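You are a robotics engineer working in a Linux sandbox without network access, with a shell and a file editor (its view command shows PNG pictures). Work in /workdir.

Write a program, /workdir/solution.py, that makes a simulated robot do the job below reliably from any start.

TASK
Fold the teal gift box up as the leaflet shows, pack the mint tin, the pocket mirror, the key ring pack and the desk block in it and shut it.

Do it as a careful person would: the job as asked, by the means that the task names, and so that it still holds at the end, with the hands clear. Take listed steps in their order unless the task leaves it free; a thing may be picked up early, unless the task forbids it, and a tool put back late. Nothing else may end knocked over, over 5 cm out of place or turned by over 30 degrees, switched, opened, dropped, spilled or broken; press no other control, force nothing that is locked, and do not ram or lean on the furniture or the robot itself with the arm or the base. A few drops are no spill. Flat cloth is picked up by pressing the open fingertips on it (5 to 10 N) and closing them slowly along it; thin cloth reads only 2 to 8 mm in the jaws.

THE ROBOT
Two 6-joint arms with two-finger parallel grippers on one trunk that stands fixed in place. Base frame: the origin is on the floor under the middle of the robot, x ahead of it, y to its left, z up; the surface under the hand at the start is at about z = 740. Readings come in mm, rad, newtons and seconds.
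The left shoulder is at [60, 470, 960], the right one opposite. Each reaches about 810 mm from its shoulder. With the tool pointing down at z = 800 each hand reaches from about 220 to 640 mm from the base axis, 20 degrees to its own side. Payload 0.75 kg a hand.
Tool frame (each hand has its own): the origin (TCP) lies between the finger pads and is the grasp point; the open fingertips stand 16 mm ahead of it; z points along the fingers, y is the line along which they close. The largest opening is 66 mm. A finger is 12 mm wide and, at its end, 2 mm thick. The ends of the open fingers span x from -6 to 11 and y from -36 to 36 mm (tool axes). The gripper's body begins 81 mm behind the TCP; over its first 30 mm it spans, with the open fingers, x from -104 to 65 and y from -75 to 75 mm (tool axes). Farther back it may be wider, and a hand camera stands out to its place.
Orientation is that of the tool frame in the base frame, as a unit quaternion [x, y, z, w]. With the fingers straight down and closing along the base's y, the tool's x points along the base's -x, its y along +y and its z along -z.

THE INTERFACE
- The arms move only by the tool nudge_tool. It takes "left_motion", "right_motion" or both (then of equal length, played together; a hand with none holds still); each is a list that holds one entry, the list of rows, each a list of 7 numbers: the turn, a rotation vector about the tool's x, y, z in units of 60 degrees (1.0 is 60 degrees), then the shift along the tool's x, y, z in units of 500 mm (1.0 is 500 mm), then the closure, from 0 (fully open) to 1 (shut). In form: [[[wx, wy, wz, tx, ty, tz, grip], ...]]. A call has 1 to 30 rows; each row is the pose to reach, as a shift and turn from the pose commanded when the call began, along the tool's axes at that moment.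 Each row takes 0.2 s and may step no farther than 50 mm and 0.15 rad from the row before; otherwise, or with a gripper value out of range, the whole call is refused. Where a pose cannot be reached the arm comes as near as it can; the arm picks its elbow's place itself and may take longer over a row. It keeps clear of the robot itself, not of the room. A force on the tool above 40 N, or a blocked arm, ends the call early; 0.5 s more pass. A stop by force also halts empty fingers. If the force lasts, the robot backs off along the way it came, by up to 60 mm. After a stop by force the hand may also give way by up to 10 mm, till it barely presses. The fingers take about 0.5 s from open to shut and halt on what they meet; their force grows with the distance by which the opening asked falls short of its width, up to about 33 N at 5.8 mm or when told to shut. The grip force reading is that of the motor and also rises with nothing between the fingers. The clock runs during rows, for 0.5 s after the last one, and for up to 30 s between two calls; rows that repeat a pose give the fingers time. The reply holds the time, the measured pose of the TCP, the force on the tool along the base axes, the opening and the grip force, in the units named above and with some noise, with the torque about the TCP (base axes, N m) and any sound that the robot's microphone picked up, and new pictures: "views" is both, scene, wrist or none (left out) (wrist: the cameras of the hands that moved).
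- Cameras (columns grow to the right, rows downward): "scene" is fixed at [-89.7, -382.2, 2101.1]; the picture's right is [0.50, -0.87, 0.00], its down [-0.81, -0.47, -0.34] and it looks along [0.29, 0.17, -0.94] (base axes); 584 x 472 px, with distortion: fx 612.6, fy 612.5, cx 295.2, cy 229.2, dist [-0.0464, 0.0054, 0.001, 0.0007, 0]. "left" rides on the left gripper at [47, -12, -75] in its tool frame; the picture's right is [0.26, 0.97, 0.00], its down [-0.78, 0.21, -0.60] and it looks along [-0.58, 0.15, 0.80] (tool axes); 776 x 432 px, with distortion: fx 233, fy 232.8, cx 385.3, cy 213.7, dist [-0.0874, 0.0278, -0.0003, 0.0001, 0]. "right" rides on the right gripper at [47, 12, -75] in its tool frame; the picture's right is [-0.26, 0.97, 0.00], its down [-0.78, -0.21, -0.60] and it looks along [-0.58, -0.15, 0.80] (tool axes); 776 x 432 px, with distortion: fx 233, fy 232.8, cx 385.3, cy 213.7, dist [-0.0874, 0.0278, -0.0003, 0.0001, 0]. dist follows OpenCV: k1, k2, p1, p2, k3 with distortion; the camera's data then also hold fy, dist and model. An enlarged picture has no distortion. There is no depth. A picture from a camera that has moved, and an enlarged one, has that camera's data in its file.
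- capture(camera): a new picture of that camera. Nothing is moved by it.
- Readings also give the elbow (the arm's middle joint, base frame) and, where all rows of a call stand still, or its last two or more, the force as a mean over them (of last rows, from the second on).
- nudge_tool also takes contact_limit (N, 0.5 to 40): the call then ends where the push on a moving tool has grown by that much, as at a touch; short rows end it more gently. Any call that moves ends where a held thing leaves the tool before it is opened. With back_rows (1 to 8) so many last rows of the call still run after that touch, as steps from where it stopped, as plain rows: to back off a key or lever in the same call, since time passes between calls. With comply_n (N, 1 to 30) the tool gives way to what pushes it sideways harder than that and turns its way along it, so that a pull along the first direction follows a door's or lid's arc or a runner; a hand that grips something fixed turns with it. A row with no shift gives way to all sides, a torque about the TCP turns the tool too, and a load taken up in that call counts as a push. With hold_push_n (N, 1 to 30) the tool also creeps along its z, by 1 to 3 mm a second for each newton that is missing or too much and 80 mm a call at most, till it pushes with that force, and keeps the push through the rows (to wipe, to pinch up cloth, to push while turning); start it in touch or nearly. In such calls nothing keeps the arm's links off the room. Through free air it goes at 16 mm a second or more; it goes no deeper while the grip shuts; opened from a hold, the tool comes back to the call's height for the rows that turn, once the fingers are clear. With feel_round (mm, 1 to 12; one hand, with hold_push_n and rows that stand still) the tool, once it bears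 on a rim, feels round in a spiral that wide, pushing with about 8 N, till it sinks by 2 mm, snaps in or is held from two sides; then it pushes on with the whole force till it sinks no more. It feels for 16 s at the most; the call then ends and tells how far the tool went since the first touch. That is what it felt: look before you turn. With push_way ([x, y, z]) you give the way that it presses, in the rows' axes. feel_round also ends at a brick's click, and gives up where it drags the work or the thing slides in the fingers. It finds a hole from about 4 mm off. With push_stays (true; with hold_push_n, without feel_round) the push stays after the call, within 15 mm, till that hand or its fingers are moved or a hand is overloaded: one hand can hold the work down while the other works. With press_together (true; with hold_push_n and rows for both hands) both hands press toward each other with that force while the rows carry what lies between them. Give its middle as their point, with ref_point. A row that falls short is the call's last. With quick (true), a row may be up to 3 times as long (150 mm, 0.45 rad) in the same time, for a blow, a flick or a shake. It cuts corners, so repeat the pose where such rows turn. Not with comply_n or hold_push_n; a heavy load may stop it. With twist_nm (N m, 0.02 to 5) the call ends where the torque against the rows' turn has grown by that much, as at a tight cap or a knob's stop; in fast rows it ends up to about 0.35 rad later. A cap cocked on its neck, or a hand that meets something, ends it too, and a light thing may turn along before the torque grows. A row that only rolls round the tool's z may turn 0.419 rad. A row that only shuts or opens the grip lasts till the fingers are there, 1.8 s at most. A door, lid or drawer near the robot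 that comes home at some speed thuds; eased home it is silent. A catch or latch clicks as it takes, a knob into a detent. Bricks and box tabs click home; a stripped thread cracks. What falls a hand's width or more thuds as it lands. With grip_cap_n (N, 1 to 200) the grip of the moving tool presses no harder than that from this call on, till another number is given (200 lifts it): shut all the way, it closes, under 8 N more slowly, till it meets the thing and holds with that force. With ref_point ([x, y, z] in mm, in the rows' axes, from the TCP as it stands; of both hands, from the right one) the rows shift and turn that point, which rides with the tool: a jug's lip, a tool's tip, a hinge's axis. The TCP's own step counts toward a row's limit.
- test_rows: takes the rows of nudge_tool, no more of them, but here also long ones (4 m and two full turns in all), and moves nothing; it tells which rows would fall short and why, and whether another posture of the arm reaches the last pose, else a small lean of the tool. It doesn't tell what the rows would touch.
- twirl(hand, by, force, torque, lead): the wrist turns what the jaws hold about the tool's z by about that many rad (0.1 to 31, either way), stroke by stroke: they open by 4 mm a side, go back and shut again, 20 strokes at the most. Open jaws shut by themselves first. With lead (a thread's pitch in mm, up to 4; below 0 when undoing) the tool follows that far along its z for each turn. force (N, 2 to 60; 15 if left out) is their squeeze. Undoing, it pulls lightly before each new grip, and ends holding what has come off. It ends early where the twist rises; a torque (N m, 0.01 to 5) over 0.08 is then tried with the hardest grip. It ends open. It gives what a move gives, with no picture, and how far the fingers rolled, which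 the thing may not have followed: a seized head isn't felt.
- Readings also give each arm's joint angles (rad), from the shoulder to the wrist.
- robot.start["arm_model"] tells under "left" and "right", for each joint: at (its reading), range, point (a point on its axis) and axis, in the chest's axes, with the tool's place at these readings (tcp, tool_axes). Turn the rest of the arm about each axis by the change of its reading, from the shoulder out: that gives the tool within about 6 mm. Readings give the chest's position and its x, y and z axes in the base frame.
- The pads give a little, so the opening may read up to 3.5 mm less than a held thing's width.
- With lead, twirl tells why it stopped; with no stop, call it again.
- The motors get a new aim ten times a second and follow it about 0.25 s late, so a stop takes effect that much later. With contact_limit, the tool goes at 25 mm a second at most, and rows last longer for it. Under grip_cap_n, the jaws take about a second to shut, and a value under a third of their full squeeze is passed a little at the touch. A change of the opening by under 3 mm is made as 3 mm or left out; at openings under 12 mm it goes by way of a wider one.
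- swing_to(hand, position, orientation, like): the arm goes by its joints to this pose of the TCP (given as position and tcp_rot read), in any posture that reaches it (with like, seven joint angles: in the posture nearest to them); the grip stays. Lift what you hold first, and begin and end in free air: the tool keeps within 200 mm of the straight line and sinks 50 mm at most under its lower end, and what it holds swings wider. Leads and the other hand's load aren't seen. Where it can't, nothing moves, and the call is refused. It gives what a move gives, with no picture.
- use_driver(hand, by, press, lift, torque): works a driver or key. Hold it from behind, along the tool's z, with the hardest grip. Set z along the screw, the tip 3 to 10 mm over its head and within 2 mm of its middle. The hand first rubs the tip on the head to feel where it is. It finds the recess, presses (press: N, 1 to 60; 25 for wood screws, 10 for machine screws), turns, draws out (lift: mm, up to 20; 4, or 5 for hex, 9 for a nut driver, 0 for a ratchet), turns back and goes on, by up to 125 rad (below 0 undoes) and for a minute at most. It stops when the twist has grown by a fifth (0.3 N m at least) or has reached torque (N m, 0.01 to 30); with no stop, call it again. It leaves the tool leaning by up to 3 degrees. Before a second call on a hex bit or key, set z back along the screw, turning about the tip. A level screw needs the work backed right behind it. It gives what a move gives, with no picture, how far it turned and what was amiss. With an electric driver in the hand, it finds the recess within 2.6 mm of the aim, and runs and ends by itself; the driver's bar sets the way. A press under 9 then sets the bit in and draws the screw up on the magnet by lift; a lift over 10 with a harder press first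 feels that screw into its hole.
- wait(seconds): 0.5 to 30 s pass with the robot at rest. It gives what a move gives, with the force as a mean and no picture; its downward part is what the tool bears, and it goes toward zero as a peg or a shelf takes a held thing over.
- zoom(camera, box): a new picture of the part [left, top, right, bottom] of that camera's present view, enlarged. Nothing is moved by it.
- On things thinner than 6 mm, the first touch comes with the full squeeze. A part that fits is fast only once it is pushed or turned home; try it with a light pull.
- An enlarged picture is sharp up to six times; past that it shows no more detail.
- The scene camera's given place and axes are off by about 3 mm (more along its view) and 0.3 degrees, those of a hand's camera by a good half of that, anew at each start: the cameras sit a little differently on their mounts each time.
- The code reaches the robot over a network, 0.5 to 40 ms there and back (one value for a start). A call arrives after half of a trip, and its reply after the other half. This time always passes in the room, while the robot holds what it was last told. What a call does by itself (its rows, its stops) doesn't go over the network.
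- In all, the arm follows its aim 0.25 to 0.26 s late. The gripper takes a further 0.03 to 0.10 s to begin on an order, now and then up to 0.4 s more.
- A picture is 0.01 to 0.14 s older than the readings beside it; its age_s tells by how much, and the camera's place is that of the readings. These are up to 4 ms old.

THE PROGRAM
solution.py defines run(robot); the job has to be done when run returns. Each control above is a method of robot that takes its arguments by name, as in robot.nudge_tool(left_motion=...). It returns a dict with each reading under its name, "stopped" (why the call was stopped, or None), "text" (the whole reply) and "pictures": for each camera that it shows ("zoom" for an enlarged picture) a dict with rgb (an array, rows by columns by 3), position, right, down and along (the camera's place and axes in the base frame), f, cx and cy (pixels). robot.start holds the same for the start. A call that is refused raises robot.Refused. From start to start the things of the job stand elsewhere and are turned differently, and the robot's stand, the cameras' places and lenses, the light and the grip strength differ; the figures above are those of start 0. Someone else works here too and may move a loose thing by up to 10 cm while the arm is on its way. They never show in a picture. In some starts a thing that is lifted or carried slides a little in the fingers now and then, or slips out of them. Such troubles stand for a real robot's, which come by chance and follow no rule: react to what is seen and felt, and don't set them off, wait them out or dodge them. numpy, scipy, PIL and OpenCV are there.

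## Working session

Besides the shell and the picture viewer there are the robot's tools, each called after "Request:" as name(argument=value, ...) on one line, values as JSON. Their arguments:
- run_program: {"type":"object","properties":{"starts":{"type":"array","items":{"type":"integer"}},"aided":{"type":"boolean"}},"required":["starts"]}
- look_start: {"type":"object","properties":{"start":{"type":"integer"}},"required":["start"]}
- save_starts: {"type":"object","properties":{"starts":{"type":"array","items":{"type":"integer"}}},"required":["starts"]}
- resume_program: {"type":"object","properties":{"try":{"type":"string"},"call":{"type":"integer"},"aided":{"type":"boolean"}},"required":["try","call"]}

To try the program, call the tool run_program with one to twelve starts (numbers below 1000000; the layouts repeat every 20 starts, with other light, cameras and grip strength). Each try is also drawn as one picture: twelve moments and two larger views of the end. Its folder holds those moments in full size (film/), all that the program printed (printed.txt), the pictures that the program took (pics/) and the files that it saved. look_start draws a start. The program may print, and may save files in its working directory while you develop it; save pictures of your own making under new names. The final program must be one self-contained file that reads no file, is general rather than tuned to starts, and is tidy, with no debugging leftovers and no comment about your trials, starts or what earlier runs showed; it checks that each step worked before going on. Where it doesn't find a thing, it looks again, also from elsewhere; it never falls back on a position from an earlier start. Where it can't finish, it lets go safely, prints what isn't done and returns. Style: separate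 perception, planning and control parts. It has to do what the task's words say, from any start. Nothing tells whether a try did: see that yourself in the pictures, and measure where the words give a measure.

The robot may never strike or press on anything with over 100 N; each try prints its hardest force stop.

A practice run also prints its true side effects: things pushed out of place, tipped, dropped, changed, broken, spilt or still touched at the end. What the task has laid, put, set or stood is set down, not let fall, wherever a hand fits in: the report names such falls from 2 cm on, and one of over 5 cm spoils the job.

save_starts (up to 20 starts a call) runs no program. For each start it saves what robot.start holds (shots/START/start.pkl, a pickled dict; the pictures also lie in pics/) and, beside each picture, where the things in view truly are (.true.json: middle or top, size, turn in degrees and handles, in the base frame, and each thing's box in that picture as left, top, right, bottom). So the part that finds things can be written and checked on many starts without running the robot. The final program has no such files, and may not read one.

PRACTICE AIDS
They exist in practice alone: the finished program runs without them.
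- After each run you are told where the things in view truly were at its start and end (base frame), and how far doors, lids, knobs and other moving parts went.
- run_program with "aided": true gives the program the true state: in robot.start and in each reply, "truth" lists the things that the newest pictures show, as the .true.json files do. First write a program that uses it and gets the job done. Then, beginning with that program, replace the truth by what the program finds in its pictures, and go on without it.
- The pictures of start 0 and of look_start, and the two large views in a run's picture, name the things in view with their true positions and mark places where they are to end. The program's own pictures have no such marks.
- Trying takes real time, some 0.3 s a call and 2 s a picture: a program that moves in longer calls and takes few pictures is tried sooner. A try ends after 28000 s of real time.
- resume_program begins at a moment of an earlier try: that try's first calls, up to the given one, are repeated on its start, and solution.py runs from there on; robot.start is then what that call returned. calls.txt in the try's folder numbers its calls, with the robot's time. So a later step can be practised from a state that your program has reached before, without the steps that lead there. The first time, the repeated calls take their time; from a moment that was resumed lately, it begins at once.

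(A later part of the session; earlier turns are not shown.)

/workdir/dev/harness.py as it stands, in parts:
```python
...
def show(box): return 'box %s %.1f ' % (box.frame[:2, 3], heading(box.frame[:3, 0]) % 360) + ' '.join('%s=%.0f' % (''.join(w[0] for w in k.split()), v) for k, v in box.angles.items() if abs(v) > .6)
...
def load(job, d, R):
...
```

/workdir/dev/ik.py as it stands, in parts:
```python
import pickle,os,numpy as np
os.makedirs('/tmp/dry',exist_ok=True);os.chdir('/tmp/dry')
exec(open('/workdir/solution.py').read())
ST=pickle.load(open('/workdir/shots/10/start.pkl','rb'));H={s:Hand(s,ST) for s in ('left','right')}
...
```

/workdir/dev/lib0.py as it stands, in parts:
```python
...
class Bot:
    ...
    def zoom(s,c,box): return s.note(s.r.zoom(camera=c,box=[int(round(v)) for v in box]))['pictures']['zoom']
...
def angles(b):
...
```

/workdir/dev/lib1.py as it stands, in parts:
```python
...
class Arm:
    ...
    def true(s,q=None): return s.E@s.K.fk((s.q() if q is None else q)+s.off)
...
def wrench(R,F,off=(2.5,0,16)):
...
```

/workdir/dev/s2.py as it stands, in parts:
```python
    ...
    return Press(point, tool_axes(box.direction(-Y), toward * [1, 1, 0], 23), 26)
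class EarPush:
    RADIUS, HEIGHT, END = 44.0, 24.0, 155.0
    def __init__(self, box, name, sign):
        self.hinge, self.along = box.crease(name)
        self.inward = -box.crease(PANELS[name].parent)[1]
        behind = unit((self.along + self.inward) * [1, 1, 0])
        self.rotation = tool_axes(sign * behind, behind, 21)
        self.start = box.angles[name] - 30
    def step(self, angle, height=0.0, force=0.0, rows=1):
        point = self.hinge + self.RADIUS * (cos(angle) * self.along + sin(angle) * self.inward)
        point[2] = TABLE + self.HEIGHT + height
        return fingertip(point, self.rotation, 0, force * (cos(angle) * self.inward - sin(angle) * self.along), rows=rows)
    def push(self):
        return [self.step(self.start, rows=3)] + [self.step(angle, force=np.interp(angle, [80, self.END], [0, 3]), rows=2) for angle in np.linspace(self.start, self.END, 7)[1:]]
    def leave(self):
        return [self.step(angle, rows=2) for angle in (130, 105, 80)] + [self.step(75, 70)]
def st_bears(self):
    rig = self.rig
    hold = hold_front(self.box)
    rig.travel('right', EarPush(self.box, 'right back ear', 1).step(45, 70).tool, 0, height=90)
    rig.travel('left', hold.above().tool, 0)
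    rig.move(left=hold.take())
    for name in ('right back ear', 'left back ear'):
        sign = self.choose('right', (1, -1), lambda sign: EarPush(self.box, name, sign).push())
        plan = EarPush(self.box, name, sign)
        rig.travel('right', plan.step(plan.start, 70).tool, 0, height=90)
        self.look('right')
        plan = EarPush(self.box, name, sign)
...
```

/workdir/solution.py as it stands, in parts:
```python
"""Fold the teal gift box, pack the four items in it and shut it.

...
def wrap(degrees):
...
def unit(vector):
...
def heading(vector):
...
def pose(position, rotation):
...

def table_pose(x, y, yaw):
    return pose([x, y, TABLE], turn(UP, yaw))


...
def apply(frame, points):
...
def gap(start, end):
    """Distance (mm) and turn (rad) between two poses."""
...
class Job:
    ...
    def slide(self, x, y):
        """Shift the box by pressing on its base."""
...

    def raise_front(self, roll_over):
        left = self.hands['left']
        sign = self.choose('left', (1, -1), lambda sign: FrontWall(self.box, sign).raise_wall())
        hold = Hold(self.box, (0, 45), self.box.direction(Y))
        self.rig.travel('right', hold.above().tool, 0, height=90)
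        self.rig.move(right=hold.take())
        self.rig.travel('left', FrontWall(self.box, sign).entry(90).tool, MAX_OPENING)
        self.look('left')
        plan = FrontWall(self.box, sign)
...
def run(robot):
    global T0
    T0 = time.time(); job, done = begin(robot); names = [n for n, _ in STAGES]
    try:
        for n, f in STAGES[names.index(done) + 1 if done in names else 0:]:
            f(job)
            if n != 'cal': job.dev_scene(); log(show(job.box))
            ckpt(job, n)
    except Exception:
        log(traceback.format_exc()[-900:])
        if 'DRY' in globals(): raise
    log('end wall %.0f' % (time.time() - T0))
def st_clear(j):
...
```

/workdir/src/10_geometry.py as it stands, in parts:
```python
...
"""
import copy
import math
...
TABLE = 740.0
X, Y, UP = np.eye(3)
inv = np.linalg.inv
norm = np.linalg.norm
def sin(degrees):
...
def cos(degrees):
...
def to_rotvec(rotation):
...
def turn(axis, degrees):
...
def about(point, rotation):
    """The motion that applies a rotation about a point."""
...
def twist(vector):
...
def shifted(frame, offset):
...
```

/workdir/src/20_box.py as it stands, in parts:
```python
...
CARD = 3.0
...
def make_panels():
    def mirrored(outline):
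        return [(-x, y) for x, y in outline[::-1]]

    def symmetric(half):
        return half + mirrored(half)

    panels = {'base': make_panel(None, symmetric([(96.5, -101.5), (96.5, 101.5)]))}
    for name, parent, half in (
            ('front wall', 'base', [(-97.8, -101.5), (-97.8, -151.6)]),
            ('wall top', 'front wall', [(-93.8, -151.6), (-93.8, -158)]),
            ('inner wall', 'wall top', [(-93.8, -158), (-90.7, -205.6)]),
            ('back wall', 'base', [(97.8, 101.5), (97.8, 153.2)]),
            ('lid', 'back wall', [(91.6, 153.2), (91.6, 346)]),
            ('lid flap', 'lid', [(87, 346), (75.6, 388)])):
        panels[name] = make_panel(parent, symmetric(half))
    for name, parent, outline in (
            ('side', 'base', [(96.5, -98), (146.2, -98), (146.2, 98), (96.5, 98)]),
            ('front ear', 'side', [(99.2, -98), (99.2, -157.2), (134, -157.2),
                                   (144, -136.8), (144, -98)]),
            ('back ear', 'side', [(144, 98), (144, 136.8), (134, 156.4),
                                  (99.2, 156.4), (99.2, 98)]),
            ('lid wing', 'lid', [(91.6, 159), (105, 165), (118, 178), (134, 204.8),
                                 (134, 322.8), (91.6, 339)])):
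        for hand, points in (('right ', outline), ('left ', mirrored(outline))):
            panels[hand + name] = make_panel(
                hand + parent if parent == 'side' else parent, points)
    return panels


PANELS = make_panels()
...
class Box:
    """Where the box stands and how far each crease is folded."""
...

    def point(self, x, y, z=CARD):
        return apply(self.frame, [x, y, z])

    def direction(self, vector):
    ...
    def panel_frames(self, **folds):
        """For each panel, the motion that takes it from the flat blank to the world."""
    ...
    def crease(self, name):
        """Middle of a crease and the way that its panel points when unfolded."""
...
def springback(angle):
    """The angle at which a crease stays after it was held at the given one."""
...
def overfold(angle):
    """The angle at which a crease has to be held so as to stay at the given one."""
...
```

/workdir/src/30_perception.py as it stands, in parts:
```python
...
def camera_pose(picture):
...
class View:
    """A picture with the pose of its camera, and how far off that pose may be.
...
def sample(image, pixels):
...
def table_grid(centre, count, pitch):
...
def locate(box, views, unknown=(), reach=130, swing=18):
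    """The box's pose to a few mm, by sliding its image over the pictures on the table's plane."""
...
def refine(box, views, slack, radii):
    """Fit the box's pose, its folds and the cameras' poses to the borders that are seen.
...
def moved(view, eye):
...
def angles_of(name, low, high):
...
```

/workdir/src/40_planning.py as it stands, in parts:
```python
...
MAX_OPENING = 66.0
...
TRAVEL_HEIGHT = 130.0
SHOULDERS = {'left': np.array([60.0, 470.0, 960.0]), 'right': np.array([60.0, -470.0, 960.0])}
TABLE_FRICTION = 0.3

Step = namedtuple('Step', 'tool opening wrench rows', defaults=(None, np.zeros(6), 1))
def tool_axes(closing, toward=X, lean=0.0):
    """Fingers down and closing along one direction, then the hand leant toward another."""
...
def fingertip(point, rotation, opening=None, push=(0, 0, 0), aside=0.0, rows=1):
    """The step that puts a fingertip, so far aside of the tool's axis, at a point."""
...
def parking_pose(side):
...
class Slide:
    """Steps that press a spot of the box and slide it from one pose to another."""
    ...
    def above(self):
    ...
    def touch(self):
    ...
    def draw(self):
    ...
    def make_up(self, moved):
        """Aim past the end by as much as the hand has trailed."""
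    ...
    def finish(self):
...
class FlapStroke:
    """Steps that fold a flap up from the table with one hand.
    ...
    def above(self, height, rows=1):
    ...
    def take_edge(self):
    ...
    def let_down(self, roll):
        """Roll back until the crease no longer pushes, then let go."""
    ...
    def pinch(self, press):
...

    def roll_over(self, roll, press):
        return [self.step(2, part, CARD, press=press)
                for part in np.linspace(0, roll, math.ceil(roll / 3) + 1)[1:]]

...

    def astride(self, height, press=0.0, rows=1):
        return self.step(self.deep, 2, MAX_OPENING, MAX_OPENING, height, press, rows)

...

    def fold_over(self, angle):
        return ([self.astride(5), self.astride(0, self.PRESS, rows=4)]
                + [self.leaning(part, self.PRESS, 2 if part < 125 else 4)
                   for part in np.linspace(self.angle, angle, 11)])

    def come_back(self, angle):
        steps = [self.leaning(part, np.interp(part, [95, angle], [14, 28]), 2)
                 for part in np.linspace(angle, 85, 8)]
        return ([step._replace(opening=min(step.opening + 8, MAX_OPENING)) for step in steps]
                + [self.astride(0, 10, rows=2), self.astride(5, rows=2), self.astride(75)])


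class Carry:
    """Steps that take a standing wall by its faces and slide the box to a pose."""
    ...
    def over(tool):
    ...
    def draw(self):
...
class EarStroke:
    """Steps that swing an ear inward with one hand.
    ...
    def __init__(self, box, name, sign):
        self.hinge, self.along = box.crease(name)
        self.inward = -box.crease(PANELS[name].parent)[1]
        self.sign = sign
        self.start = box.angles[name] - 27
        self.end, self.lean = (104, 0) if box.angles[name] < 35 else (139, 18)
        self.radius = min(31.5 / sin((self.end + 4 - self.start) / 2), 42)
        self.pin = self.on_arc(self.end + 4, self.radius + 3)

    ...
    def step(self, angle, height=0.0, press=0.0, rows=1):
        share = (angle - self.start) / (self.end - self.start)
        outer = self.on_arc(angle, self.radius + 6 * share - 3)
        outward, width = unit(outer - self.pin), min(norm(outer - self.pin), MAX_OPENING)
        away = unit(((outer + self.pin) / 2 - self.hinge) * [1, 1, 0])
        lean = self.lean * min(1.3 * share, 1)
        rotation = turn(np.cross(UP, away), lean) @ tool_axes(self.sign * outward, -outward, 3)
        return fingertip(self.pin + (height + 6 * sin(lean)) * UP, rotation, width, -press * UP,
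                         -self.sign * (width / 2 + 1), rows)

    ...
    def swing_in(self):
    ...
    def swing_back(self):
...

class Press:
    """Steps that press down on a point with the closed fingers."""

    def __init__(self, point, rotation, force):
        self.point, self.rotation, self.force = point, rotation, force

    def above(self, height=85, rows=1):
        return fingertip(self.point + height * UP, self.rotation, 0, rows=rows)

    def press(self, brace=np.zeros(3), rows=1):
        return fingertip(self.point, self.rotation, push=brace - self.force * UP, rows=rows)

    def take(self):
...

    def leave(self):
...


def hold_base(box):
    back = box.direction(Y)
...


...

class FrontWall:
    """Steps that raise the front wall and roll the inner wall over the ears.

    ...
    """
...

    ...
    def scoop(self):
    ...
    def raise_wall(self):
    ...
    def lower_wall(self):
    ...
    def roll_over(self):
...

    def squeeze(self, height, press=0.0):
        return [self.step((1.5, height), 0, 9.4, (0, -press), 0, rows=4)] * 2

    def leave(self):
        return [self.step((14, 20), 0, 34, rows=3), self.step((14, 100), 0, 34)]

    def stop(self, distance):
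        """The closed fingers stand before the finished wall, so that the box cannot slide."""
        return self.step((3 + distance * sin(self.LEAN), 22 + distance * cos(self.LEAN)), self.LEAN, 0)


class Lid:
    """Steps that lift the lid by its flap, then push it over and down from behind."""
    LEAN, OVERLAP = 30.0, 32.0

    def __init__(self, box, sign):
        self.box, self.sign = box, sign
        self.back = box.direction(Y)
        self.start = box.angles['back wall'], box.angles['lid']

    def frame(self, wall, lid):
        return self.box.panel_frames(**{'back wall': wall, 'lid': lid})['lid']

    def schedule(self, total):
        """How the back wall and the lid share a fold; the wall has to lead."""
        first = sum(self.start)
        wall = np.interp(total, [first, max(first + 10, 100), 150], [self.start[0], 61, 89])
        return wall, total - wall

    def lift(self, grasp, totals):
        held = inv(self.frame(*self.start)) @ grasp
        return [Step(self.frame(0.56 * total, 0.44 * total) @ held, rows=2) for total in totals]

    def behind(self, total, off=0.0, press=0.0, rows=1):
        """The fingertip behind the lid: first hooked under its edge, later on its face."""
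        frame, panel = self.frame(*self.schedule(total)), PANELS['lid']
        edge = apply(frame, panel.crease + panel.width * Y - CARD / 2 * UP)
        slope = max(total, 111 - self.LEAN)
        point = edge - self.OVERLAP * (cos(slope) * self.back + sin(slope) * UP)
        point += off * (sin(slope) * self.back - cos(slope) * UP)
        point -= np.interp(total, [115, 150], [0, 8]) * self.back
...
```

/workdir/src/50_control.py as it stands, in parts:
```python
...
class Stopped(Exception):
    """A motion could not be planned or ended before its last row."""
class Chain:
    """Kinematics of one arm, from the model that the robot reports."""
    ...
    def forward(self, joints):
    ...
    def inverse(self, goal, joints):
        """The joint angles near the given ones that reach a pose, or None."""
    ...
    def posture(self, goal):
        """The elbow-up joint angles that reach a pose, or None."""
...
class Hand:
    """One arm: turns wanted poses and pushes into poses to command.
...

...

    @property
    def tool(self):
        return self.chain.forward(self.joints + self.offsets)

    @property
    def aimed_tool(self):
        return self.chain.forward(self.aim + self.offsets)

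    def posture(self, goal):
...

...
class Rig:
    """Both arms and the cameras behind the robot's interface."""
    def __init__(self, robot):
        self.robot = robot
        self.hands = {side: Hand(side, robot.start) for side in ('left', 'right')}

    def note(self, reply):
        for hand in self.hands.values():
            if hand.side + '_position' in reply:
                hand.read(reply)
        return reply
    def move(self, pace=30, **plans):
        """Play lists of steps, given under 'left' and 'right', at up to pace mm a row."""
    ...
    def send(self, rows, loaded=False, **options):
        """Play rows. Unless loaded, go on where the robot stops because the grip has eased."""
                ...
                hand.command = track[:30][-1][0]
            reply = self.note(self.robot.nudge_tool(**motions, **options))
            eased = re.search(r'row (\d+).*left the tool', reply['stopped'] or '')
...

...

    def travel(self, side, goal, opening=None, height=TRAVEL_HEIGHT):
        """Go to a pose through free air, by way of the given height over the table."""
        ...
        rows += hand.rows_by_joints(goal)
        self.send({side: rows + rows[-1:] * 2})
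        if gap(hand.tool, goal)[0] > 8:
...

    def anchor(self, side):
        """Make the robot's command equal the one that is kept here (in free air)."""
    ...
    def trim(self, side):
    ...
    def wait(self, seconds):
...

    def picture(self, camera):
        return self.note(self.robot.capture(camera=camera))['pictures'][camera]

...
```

```bash
cd /workdir; sed -n '/^t.* c242/,$p' runs/039_start10/out.txt | cut -c1-170 | head -50; grep -rn "click" runs/044_start10/*.txt | head -3 | cut -c1-300; python3 - <<'EOF'
import pickle
d=pickle.load(open('/workdir/shots/0/start.pkl','rb'));print(list(d.keys()))
EOF
```

```text
t499 c242 box [ 376.6 -184.9] 179.3 rs=86 ls=89 rfe=80 lfe=72 rbe=76 lbe=73
  pry wall top from 0.0 span 58.0 w [60.3, 59.7, 59.1, 44.7] 44.7 S 3.8 F [ 1.5  6.3 19.8]
    c252 [2.4, 47.1] [376.0, -193.0, 742.0] 180.0
t532 c255 box [ 374.6 -196.7] 179.8 iw=24 rs=86 ls=89 rfe=79 lfe=72 rbe=75 lbe=73
  pinch wall top from 23.7 w 1.8 1.8 1.8 F [0.4 4.4 8.3] [-2.   3.2  2.7]
    c261 [26.9, 96.2] [375.0, -200.0, 742.0] -180.0
t555 c264 box [ 373.9 -203.9] 180.0 wt=11 iw=56 rs=86 ls=89 rfe=79 lfe=72 rbe=75 lbe=73
box [ 373.9 -203.9] 180.0 wt=11 iw=56 rs=86 ls=89 rfe=79 lfe=72 rbe=75 lbe=73
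CKPT inner call 265 t 554.9 wall 736
t574 c273 box [ 330.4 -202.8] 180.1 wt=11 iw=56 rs=86 ls=89 rfe=79 lfe=72 rbe=75 lbe=73
   L [ 3.4  6.2 -0.7] [ 3.4  6.2 -0.7] [-1.   9.7 -2.2] w 66.0 0.0
    c277 [10.8, 11.1, 55.7, 88.8, 86.2, 71.7, 79.2] [331.0, -203.0, 741.0] -180.0
   L [ 3.8  9.3 -7.4] [5.6 2.7 0.5] [ 0.9  4.4 -4.4] w 66.0 0.9
    c280 [25.3, 11.9, 55.7, 84.6, 86.2, 73.2, 79.2] [331.0, -203.0, 741.0] -180.0
   L [ 5.4 -1.3  4.6] [ 5.  -1.1  5. ] [ 4.6 -1.9 -4.6] w 66.0 0.0
    c283 [43.6, 11.9, 55.7, 80.3, 84.4, 76.8, 80.9] [331.0, -202.0, 741.0] -180.0
   L [ 3.5 -0.7  5.1] [ 2.1 -1.8  6.3] [-0.7  7.2 -1.3] w 66.0 0.8
    c286 [58.6, 11.9, 55.7, 79.6, 82.9, 81.5, 83.5] [331.0, -202.0, 741.0] -180.0
   L [ 0.  -4.3  8.2] [-0.2 -3.9  5.7] [0.5 2.8 2.9] w 66.0 0.5
    c289 [74.5, 11.9, 55.7, 79.6, 82.9, 85.9, 86.8] [331.0, -202.0, 741.0] -180.0
   L [-0.6 -2.8  4.5] [-0.7 -2.7  4.6] [-1.9  7.6  1.1] w 66.0 0.5
    c292 [83.8, 11.9, 55.7, 79.6, 82.9, 88.1, 88.5] [331.0, -202.0, 741.0] -180.0
   L [-0.8 -1.7  4. ] [-1.3 -1.3  1. ] [1.5 1.5 2.5] w 66.0 0.8
    c295 [90.4, 11.9, 55.7, 79.5, 82.9, 91.4, 90.8] [331.0, -202.0, 741.0] -180.0
   L [ 0.2 -0.3 -0.1] [ 0.2 -0.3 -0.1] [ 3.7 -4.  -3. ] w 66.0 0.0
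    c298 [50.8, 11.9, 55.7, 79.5, 82.9, 79.0, 81.5] [332.0, -201.0, 741.0] -180.0
box [ 331.8 -201.4] 180.3 fw=51 wt=12 iw=56 rs=83 ls=80 rfe=82 lfe=79 rbe=75 lbe=73
CKPT raise call 301 t 605.3 wall 858
t622 c309 box [ 310.2 -145.6] 180.5 fw=49 wt=12 iw=56 rs=83 ls=79 rfe=81 lfe=78 rbe=75 lbe=73
   L [-0.9  1.7 -0.3] [-0.9  1.7 -0.3] [-2.   4.3  2.1] w 66.0 0.0
    c313 [49.1, 11.9, 55.7, 79.1, 82.9, 77.9, 81.1] [310.0, -146.0, 741.0] -179.0
   L [-0.   1.4 -0.5] [-0.   1.4 -0.5] [-2.6  4.1  0.6] w 66.0 0.5
    c315 [49.3, 11.9, 55.7, 79.1, 82.9, 78.0, 81.1] [310.0, -146.0, 741.0] -179.0
   L [ 0.1 -1.   1.1] [ 0.1 -1.   1.1] [-1.6  6.3  0. ] w 66.0 0.2
    c317 [67.7, 11.9, 55.7, 79.1, 82.4, 83.9, 85.2] [310.0, -145.0, 741.0] -179.0
   L [-0.4 -2.5  2.2] [-1.2 -3.2  2.9] [1.9 1.1 2.1] w 66.0 0.7
    c320 [83.2, 11.9, 55.7, 79.1, 82.4, 87.9, 88.3] [311.0, -145.0, 741.0] -179.0
   L [-1.3 -1.7  2.5] [-1.  -2.1  2.4] [-2.6  6.5  1.3] w 66.0 0.7
    c323 [90.3, 11.9, 55.7, 79.1, 82.4, 91.2, 90.7] [311.0, -145.0, 741.0] -179.0
   L [-1.3 -1.1  1. ] [-1.3 -1.1  1. ] [ 3.1  0.3 -1.8] w 66.0 0.0
    c325 [90.8, 11.9, 55.7, 79.0, 82.3, 92.0, 92.8] [311.0, -145.0, 741.0] -179.0
   L [-0.7 -2.   3.4] [-0.  -0.6  1.2] [0.2 3.  2.1] w 52.5 0.8
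    c328 [90.2, 11.9, 55.7, 79.0, 82.1, 91.2, 90.7] [311.0, -145.0, 741.0] -179.0
   L [-1.7  0.1 -1.4] [-1.7  0.1 -1.4] [-1.9  7.7  1.8] w 47.4 1.2
    c330 [90.6, 11.9, 55.8, 79.0, 82.1, 91.8, 91.3] [311.0, -145.0, 741.0] -179.0
   L [-0.7 -0.2 -2.2] [-0.7 -0.2 -2.2] [-2.6  8.3  2.9] w 47.4 0.9
    c332 [90.9, 15.6, 68.1, 79.0, 82.0, 92.8, 94.2] [311.0, -145.0, 741.0] -179.0
   L [ 0.3  0.4 -1. ] [ 0.3  0.4 -1. ] [-4.2 11.2  9.6] w 44.7 1.0
    c334 [91.3, 17.1, 79.3, 79.5, 81.9, 94.9, 97.1] [311.0, -145.0, 741.0] -179.0
   L [0.7 0.7 1.7] [0.7 0.7 1.7] [-4.9 12.1 10.8] w 42.3 2.5
runs/044_start10/out.txt:22:  TEXT 397 ['heard: click, click']
['stopped', 'text', 'time_s', 'left_position', 'left_tcp_rot', 'left_force', 'left_moment', 'left_grip_width', 'left_gripper_force', 'left_joint angles', 'left_elbow', 'right_position', 'right_tcp_rot', 'right_force', 'right_moment', 'right_grip_width', 'right_gripper_force', 'right_joint angles', 'right_elbow', 'chest position', 'chest axes', 'pictures', 'arm_model']
```

```bash
cd /workdir; cat > src/35_items.py <<'EOF'


# ============================================================================
# Perception: the items
#
# Glare washes their colours out, so they are told by the outlines of their
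# tops. An item's frame has x across its narrow way.
# ============================================================================

Item = namedtuple('Item', 'width length spin slot')
Sight = namedtuple('Sight', 'score x y yaw')
ITEMS = {'pocket mirror': Item(56, 56, 30, (-33, 22)),
         'desk block': Item(46, 46, 90, (39, 26)),
         'mint tin': Item(44, 59, 180, (-39, -47)),
         'key ring pack': Item(42, 70, 180, (39, -43))}
ITEM_BOTTOM, ITEM_TOP = TABLE + 3.5, TABLE + 20
DIRECTIONS = 18
CLEARLY_SEEN = 0.5


def item_outline(item):
    """Points on the four sides of an item's top, and the headings of their normals."""
    shares = np.linspace(-0.42, 0.42, 10)
    if item.spin < 90:
        normals = 90 * (np.arange(4)[:, None] + shares)
        return item.width / 2 * np.exp(1j * np.radians(normals)), normals
    across, along = item.width / 2 + 1j * item.length * shares, item.width * shares + 0.5j * item.length
    return np.array([across, along, -across, -along]), np.repeat([[0], [90], [0], [90]], len(shares), 1)


def finger_mask(view):
    """The dark parts of a hand camera's picture that reach its lower edge."""
    dark = cv2.morphologyEx((view.colours.max(2) < 75).astype(np.uint8), cv2.MORPH_OPEN, np.ones((5, 5)))
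    labels = cv2.connectedComponents(dark)[1]
    fingers = np.isin(labels, labels[-1][labels[-1] > 0]).astype(np.uint8)
    return cv2.dilate(fingers, np.ones((7, 7)))


def edge_maps(view, grid, pitch):
    """How clear an edge runs across each direction at the grid's points, and which of them show."""
    pixels = view.pixels(grid)
    shown = sample(1 - finger_mask(view).astype(np.float32), pixels) > 0.99
    shown = cv2.erode(shown.astype(np.uint8), np.ones((3, 3))) > 0
    top = cv2.GaussianBlur(sample(view.colours, pixels), (0, 0), 0.7)
    dy, dx = np.gradient(top, pitch, axis=(0, 1))
    xx, xy, yy = ((a * b).mean(2) for a, b in ((dx, dx), (dx, dy), (dy, dy)))
    maps = []
    for angle in np.arange(DIRECTIONS) * 180 / DIRECTIONS:
        power = np.abs(xx * cos(angle) ** 2 + xy * sin(2 * angle) + yy * sin(angle) ** 2)
        strength = np.sqrt(power)
        maps.append(np.where(shown, strength / (strength + 3) * (power / (xx + yy + 0.3)) ** 4, 0.3))
    return np.array(maps, np.float32), shown


def outline_scores(maps, item, yaws, pitch, margin):
    """For each yaw and place, how well an item's outline lies on edges; its weakest side counts most."""
    points, normals = item_outline(item)
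    size = maps.shape[1] - 2 * margin
    scores = []
    for yaw in yaws:
        turned = points * np.exp(1j * math.radians(yaw)) / pitch
        columns, rows = (np.rint(part).astype(int) + margin for part in (turned.real, turned.imag))
        layers = np.rint((normals + yaw) * DIRECTIONS / 180).astype(int) % DIRECTIONS
        sides = np.array([sum(maps[layer, row:row + size, column:column + size]
                              for layer, row, column in zip(*side))
                          for side in zip(layers, rows, columns)]) / points.shape[1]
        scores.append(0.6 * sides.mean(0) + 0.4 * sides.min(0))
    return np.array(scores)


def item_candidates(views, name, centre, reach, pitch, yaws=None):
    """The best few places for an item within reach of a point, best first."""
    item = ITEMS[name]
    if yaws is None:
        yaws = np.arange(0, item.spin, 5) if item.spin >= 90 else [0]
    count, margin = int(reach / pitch), math.ceil(42 / pitch)
    grid = table_grid([centre[0], centre[1], ITEM_TOP], count + margin, pitch)
    leeway = np.ones((2 * round(2.6 / pitch) + 1,) * 2) if len(views) > 1 else np.ones((1, 1))
    total, weights = 0, 1e-3
    for view in views:
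        maps, shown = edge_maps(view, grid, pitch)
        scores = outline_scores(maps, item, yaws, pitch, margin)
        weight = cv2.blur(shown.astype(np.float32), (int(60 / pitch),) * 2)[margin:-margin, margin:-margin] ** 4
        total += weight * np.array([0.9 * cv2.dilate(score, leeway) + 0.1 * score for score in scores])
        weights += weight
    best, places = (total / weights).max(0), grid[margin:-margin, margin:-margin]
    sights = []
    for _ in range(4):
        row, column = np.unravel_index(best.argmax(), best.shape)
        sights.append(Sight(best[row, column], *places[row, column, :2], yaws[total[:, row, column].argmax()]))
        best[norm(places - places[row, column], axis=-1) < 35] = 0
    return sights


def find_items(views, centre, reach):
    """The likeliest places of all items together, of which no two may overlap."""
    def merit(sights):
        crowded = sum(math.dist(a[1:3], b[1:3]) < 40 for a, b in itertools.combinations(sights, 2))
        return sum(sight.score for sight in sights) - crowded

    candidates = [item_candidates(views, name, centre, reach, 2.0) for name in ITEMS]
    return dict(zip(ITEMS, max(itertools.product(*candidates), key=merit)))


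def find_item_near(view, name, sight, reach=16):
    """An item's exact place from close by."""
    yaws = sight.yaw + np.arange(-14, 15, 2) if ITEMS[name].spin >= 90 else [0]
    return item_candidates([view], name, sight[1:3], reach, 1.0, yaws)[0]


# ============================================================================
# Perception: the robot's own errors
# ============================================================================

Sighting = namedtuple('Sighting', 'side joints mount eye weight')


def sight_blank(box, view):
    """Where a hand's camera truly is, from its picture of the flat blank; None if unclear."""
    apparent = locate(box, [view], reach=60, swing=10)
    view = moved(view, box.frame @ inv(apparent) @ view.eye)
    fit = refine(box, [view], np.full(3 + len(FOLDS), 0.001), (30, 20, 14, 10, 7, 5, 4, 3, 2, 2))
    if fit.matches[0] < 45:
        return None
    covariance = fit.covariance[-6:, -6:] + np.diag(np.repeat([0.5, 0.12], 3) ** 2)
    return fit.eyes[0], np.linalg.cholesky(inv(covariance)).T


def calibrate(chains, sightings, centre):
    """Each arm's joint offsets and camera mount, and the scene camera's error on the table."""
    sigma = np.r_[np.tile([0.04] * 6 + [1.5] * 3 + [0.004] * 3, len(chains)), 8, 8, 0.5]

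    def unpack(values):
        arms = {side: (part[:6], twist(part[6:])) for side, part in zip(chains, values[:-3].reshape(-1, 12))}
        return arms, shifted(about(centre, turn(UP, values[-1])), [*values[-3:-1], 0])

    def misses(values):
        arms, scene = unpack(values)
        result = [values / sigma]
        for side, joints, mount, eye, weight in sightings:
            read = chains[side].forward(joints + arms[side][0]) @ mount @ arms[side][1]
            seen = scene @ eye
            swing = np.degrees(to_rotvec(read[:3, :3] @ seen[:3, :3].T))
            result.append(weight @ np.r_[(read - seen)[:3, 3], swing])
        return np.concatenate(result)

    return unpack(least_squares(misses, np.zeros(len(sigma)), x_scale=sigma, loss='soft_l1', f_scale=3).x)
EOF
sed -i 's/^import copy$/import contextlib\nimport copy\nimport itertools/' src/10_geometry.py
cat > /tmp/t4.py <<'EOF'
exec(open('/workdir/dev/p0.py').read())
for s in range(20):
    pic=pickle.load(open(f'/workdir/shots/{s}/start.pkl','rb'))['pictures']['left']
    T={t['name']:t for t in json.load(open(f'/workdir/shots/{s}/pics/000_scene.true.json'))['things']}
    v=View(pic,camera_pose(pic));t=time.time();F=find_items([v],(400,150),230)
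    print(s,' '.join('%s %.2f %s %.0f|'%(n[:4],f.score,np.round(np.array(f[1:3])-T[n]['centre'][:2]).astype(int),(f.yaw-T[n]['yaw']+ITEMS[n].spin/2)%ITEMS[n].spin-ITEMS[n].spin/2) for n,f in F.items() if n in T),'%.1f'%(time.time()-t))
EOF
python3 /tmp/t4.py
```

```text
0 pock 0.49 [ -4 -22] -11| desk 0.46 [ -5 -23] 3| mint 0.47 [ -8 -23] 1| key  0.67 [ -7 -19] -3| 0.4
1 pock 0.59 [ -2 -10] 10| desk 0.42 [126  80] 4| mint 0.67 [ 2 -6] -3| key  0.35 [-36  -6] 3| 0.3
2 pock 0.48 [6 1] 13| desk 0.35 [  60 -145] 27| mint 0.48 [10  2] 0| key  0.37 [  29 -133] -89| 0.3
3 pock 0.59 [ -9 -15] -7| desk 0.33 [ -6 -17] -3| mint 0.51 [ -7 -17] 0| key  0.38 [-12 -15] -4| 0.4
4 pock 0.37 [  62 -178] 10| desk 0.36 [ 134 -110] -16| mint 0.46 [100  -2] -8| key  0.32 [  2 -60] 88| 0.4
5 pock 0.58 [-16 -12] 10| desk 0.45 [ -8 -10] -1| mint 0.51 [-12 -10] 2| key  0.43 [-16 -12] 3| 0.3
6 pock 0.49 [  1 -21] 13| desk 0.43 [  4 -18] -3| mint 0.61 [  6 -17] 0| key  0.53 [  6 -19] -4| 0.3
7 pock 0.66 [7 3] -6| desk 0.44 [ 1 12] 8| mint 0.52 [ 7 15] 1| key  0.56 [12  8] 7| 0.3
8 pock 0.43 [ 9 10] 3| desk 0.46 [12  7] 2| mint 0.34 [ 87 -79] 85| key  0.31 [-91 225] 6| 0.3
9 pock 0.49 [-18   2] 10| desk 0.40 [106  92] 4| mint 0.35 [-16   0] 2| key  0.33 [ -2 168] 48| 0.3
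10 pock 0.50 [-19 -14] -7| desk 0.41 [-23 -11] -3| mint 0.64 [-15 -12] 0| key  0.53 [-13 -12] -4| 0.4
11 pock 0.54 [-36 -13] 0| desk 0.39 [-21  -8] -1| mint 0.43 [-23  -9] 2| key  0.48 [-29 -15] -2| 0.3
12 pock 0.49 [12 -7] 5| desk 0.49 [ 19 -10] -1| mint 0.51 [ 16 -10] -3| key  0.56 [14 -6] -2| 0.3
13 pock 0.60 [-36   6] 10| desk 0.42 [-22   2] 9| mint 0.48 [-32  -2] 7| key  0.50 [-34   2] 3| 0.3
14 pock 0.47 [-12  24] 10| desk 0.43 [-4 26] 4| mint 0.38 [ 136 -118] -3| key  0.36 [ 6 18] 3| 0.4
15 pock 0.56 [-4 -4] 9| desk 0.40 [ 0 -2] 3| mint 0.58 [-1 -2] 1| key  0.37 [ 9 -2] 2| 0.4
16 pock 0.57 [12 15] 3| desk 0.36 [18  8] -3| mint 0.55 [17  6] -5| key  0.55 [11  5] -4| 0.4
17 pock 0.61 [-23  -9] -2| desk 0.46 [-12  -5] 2| mint 0.57 [-13  -8] -5| key  0.52 [-19  -6] 1| 0.4
18 pock 0.50 [9 2] -6| desk 0.43 [6 5] -2| mint 0.61 [8 6] 1| key  0.57 [9 7] -3| 0.4
19 pock 0.53 [ -4 -10] 10| desk 0.35 [  0 -12] 4| mint 0.36 [82 -6] 87| key  0.33 [ 22 144] -32| 0.4
```

```bash
cd /workdir; python3 - <<'EOF'
p='src/40_planning.py';s=open(p).read()
s=s.replace("TABLE_FRICTION = 0.3\n","")
# flap stroke: roll in the air
a=s.index("    def roll_over(self, roll, press):");b=s.index("    def astride(")
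s=s[:a]+'''    def roll_over(self, roll):
        """With the flap pinched, roll clear of the table, so that the card follows freely."""
        return [self.step(2, 0, CARD, height=1.5, rows=4)] + [
            self.step(2, part, CARD, height=1.5)
            for part in np.linspace(0, roll, math.ceil(roll / 3) + 1)[1:]]

    def roll_back(self, start, end):
        steps = [self.step(2, roll, CARD, height=1.5)
                 for roll in np.linspace(start, end, math.ceil((start - end) / 7) + 1)[1:]]
        return steps + [self.step(2, end, CARD, height=4, rows=2),
                        self.step(14, end, 30, 30, height=6, rows=3),
                        self.step(14, 0, 30, height=70, rows=4)]

'''+s[b:]
s=s.replace("np.interp(part, [95, angle], [14, 28])","np.interp(part, [95, angle], [12, 24])")
s=s.replace('''        self.start = box.angles[name] - 27
        self.end, self.lean = (104, 0) if box.angles[name] < 35 else (139, 18)
''','''        angle = box.angles[name]
        self.start = angle - (27 if angle < 66 else 22)
        self.end, *self.leans = (104, 0, 0) if angle < 35 else (139, 0, 18) if angle < 66 else (150, 12, 30)
''')
s=s.replace("lean = self.lean * min(1.3 * share, 1)","lean = np.interp(share, [0, 0.8], self.leans)")
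a=s.index("class Press:")
s=s[:a]+'''class EarPush:
    """Steps that push an ear far in with the closed fingers, while the other hand holds the box."""
    RADIUS, HEIGHT, END = 44.0, 24.0, 155.0

    def __init__(self, box, name, sign):
        self.hinge, self.along = box.crease(name)
        self.inward = -box.crease(PANELS[name].parent)[1]
        behind = unit((self.along + self.inward) * [1, 1, 0])
        self.rotation = tool_axes(sign * behind, behind, 21)
        self.start = box.angles[name] - 30

    def step(self, angle, height=0.0, force=0.0, rows=1):
        point = self.hinge + self.RADIUS * (cos(angle) * self.along + sin(angle) * self.inward)
        point[2] = TABLE + self.HEIGHT + height
        push = force * (cos(angle) * self.inward - sin(angle) * self.along)
        return fingertip(point, self.rotation, 0, push, rows=rows)

    def push(self):
        return [self.step(self.start, rows=3)] + [
            self.step(angle, force=np.interp(angle, [80, self.END], [0, 3]), rows=2)
            for angle in np.linspace(self.start, self.END, 7)[1:]]

    def leave(self):
        return [self.step(angle, rows=2) for angle in (130, 105, 80)] + [self.step(75, 70)]


'''+s[a:]
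a=s.index("def hold_base(box):");b=s.index("class FrontWall:")
s=s[:a]+'''def hold_from_behind(box):
    back = box.direction(Y)
    return Press(box.point(30, 45, CARD + 2.5), tool_axes(np.cross(back, UP), back, 25), 30)


def hold_from_front(box):
    point = box.point(15, -35, CARD + 2)
    toward = (SHOULDERS['left'] - point) * [1, 1, 0]
    return Press(point, tool_axes(box.direction(-Y), toward, 23), 26)


def press_ridge(box, force):
    rotation = tool_axes(box.direction([1, 0.3, 0]), box.direction(Y), 28)
    return Press(box.point(-84, -96, 56 - force / 12), rotation, force)


'''+s[b:]
a=s.index("    def squeeze(self, height")
s=s[:a]+'''    def squeeze(self, height, press=0.0):
        return [self.step((1.5, height), 0, 9.4, (0, -press), 0, rows=4)] * 2

    def leave(self):
        return [self.step((1.5, 16), 0, 9.4, opening=0, rows=4),
                self.step((14, 20), 0, 34, rows=3), self.step((14, 100), 0, 34)]

    def backstop(self, distance=0.0, away=0.0):
        """The closed fingers stand before the finished wall, so that the box cannot slide."""
        outer = 4 + away + distance * sin(self.LEAN), 40 + distance * cos(self.LEAN)
        return self.step(outer, self.LEAN, 0)

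    def tucking(self, *places):
        return [self.step(place, 42, 0, rows=3) for place in places]

    def tuck(self):
        """The closed fingers reach over the wall and push the lid's flap in."""
        return self.tucking((14, 42), (11, 78), (-5, 78), (-15, 77), (-15, 77))

    def guide_down(self):
        return self.tucking((-12, 69), (-9.5, 63))

    def back_to_wall(self):
        return self.tucking((14, 70), (14, 42), (4, 40))


class LidLift:
    """Steps that take the lid by its flap and crease it and the back wall a little."""

    def __init__(self, box, sign):
        self.box = box
        self.flap = Carry(box, 'lid flap', box.frame, sign)
        self.held = inv(box.panel_frames()['lid flap']) @ self.flap.grasp

    def at(self, total):
        frames = self.box.panel_frames(**{'back wall': 0.44 * total, 'lid': 0.56 * total})
        return Step(frames['lid flap'] @ self.held, rows=2)

    def up(self):
        return [self.at(total) for total in (3, 8, 15, 22, 30, 37, 44, 50, 56)
                if total > self.box.lid_angle]

    def down(self):
        steps = [self.at(total) for total in (48, 40, 32, 25)]
        return steps + [Step(steps[-1].tool, 40, rows=3), Step(self.flap.over(steps[-1].tool))]


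class LidSweep:
    """Steps that push the lid up and over with one fingertip behind it.

    The fingertip keeps to one place on the lid, so that the back wall leads.
    Angles are those of the lid to the table; tables give, for some of them, the
    back wall's share and the hand's lean.
    """

    def __init__(self, box, sign, along, walls, leans):
        self.box, self.sign, self.along = box, sign, along
        self.back, self.first = box.direction(Y), box.lid_angle
        self.leans = np.transpose(leans)
        self.walls = np.transpose([(self.first, box.angles['back wall'])]
                                  + [pair for pair in walls if pair[0] > self.first + 8])

    def at(self, total, off=0.0, force=None, rows=1):
        wall, lean = np.interp(total, *self.walls), np.interp(total, *self.leans)
        panel = PANELS['lid']
        frame = self.box.panel_frames(**{'back wall': wall, 'lid': total - wall})['lid']
        edge = apply(frame, panel.crease + panel.width * Y - CARD / 2 * UP)
        slope = max(total, 111 - lean)
        normal = cos(slope) * UP - sin(slope) * self.back
        down = -cos(slope) * self.back - sin(slope) * UP
        point = edge + (panel.width - self.along) * down - (off + 2) * normal
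        point[2] = max(point[2], TABLE + 5)
        if force is None:
            force = np.interp(total, [self.first, max(150, self.first + 1)], [0, 300 / self.along])
        return fingertip(point, tool_axes(self.sign * self.back, self.back, lean), 0,
                         force * normal, rows=rows)

    def entry(self, total):
        """Clear of the lid's edge, from where the fingers slide in behind it."""
        tool = self.at(total, 22).tool
        return Step(shifted(tool, (self.along - 225) * tool[:3, 2]), 0)

    def enter(self):
        return [self.at(self.first, 22), self.at(self.first, 8, rows=2)]

    def sweep(self, start, end, off=0.0, stride=4.0):
        count = max(math.ceil(abs(end - start) / stride), 1)
        return [self.at(total, off) for total in np.linspace(start, end, count + 1)[1:]]

    def reached(self, tool):
        """The lid's angle when the hand is at this pose."""
        return min(np.arange(self.first, 181), key=lambda total: gap(self.at(total).tool, tool)[0])


def raising_sweep(box, sign):
    return LidSweep(box, sign, 160, [(115, 64)], [(40, 45), (100, 33)])


def shutting_sweep(box, sign):
    return LidSweep(box, sign, 120, [(115, 78), (132, 91), (180, 91)],
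                    [(45, 58), (115, 36), (150, 30), (180, 20)])


class Transfer:
    """Steps that take an item across its narrow way and set it down in its slot in the box.

    The hand leans toward the box's front for the reach, with its camera on the low side.
    """
    HOVER = 78.0

    def __init__(self, box, name, sight, spin, lean):
        self.item, self.lean = ITEMS[name], lean
        self.source = pose([sight.x, sight.y, ITEM_BOTTOM], turn(UP, sight.yaw + spin))
        self.slot = pose(box.point(*self.item.slot), box.frame[:3, :3] @ turn(UP, 180))

    def step(self, frame, height=0.0, opening=None, rows=1):
        across, along = frame[:3, 0], frame[:3, 1]
        point = frame[:3, 3] - 7 * sin(self.lean) * along + (3 + 7 * sin(self.lean) + height) * UP
        return fingertip(point, tool_axes(across, along, self.lean), opening, rows=rows)

    def hover(self):
        return self.step(self.source, self.HOVER, MAX_OPENING)

    def descend(self):
        return [self.step(self.source, 26, rows=2), self.step(self.source, 26)]

    def take(self):
        return [self.step(self.source, rows=4), self.step(self.source), self.step(self.source, 0, 0),
                self.step(self.source, rows=6)]

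    def lift(self):
        return [self.step(self.source, 68, rows=5)]

    def over_slot(self):
        return self.step(self.slot, 68)

    def lower(self):
        return [self.step(self.slot, 24, rows=3), self.step(self.slot, 24)]

    def set_down(self):
        return [self.step(self.slot, 5, rows=2), self.step(self.slot, -1, rows=3)]

    def leave(self):
        opening = min(self.item.width + 9, MAX_OPENING)
        return [self.step(self.slot, 0, opening), self.step(self.slot, rows=3),
                self.step(self.slot, self.HOVER, rows=5)]


def calibration_poses(side, box):
    """Poses from which a hand's camera sees the flat blank in different ways."""
    sign = 1 if side == 'right' else -1
    middle = min(box.frame[1, 3], -60) if side == 'right' else max(box.frame[1, 3] + 110, -20)
    return [pose([x, middle - sign * aside, TABLE + height],
                 tool_axes(turn(UP, sign * yaw) @ Y, turn(UP, sign * toward) @ -X, lean))
            for x, aside, height, lean, toward, yaw in (
                (330, 0, 150, 0, 0, 0), (300, 120, 130, 0, 0, 60), (400, 40, 120, 30, 90, 90),
                (320, 110, 220, 15, 180, 20), (390, -10, 100, 25, 60, 10), (300, 0, 110, 25, 90, 50))]


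def survey_poses(again):
    """Poses from which the left camera looks over the table's left half."""
    places = ((330, 150, 0), (440, 160, 0), (400, 210, -70)) if not again else (
        (340, 20, 0), (450, 60, 0), (360, 290, 0), (470, 280, 0))
    return [pose([x, y, TABLE + 190], tool_axes(turn(UP, yaw) @ Y)) for x, y, yaw in places]


def overlooking_pose(box):
    """The pose from which the left camera sees into the box over its front wall."""
    front = box.direction(-Y)
    return fingertip(box.point(0, -55, 165), tool_axes(np.cross(front, UP), front, 14)).tool
'''
open(p,'w').write(s)
p='src/20_box.py';s=open(p).read()
s=s.replace('''    def point(self, x, y, z=CARD):''','''    @property
    def lid_angle(self):
        """The lid's angle to the table, which is 180 when it is shut."""
        return self.angles['back wall'] + self.angles['lid']

    def point(self, x, y, z=CARD):''')
open(p,'w').write(s)
p='src/50_control.py';s=open(p).read()
s=s.replace('''        self.hands = {side: Hand(side, robot.start) for side in ('left', 'right')}

    def note(self, reply):
''','''        self.hands = {side: Hand(side, robot.start) for side in ('left', 'right')}
        self.clicks = 0

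    def note(self, reply):
        self.clicks += sum(line.count('click') for line in re.findall('heard.*', reply['text']))
''')
s=s.replace('''    def travel(self, side, goal, opening=None, height=TRAVEL_HEIGHT):''','''    def travel(self, side, goal, opening=None, height=TRAVEL_HEIGHT, **options):''')
s=s.replace("self.send({side: rows + rows[-1:] * 2})","self.send({side: rows + rows[-1:] * 2}, **options)")
a=s.index("    def picture(self, camera):")
s=s[:a]+'''    def hand_picture(self, side):
        """A picture from a hand's camera, and that camera's nominal pose on the tool."""
        picture = self.note(self.robot.capture(camera=side))['pictures'][side]
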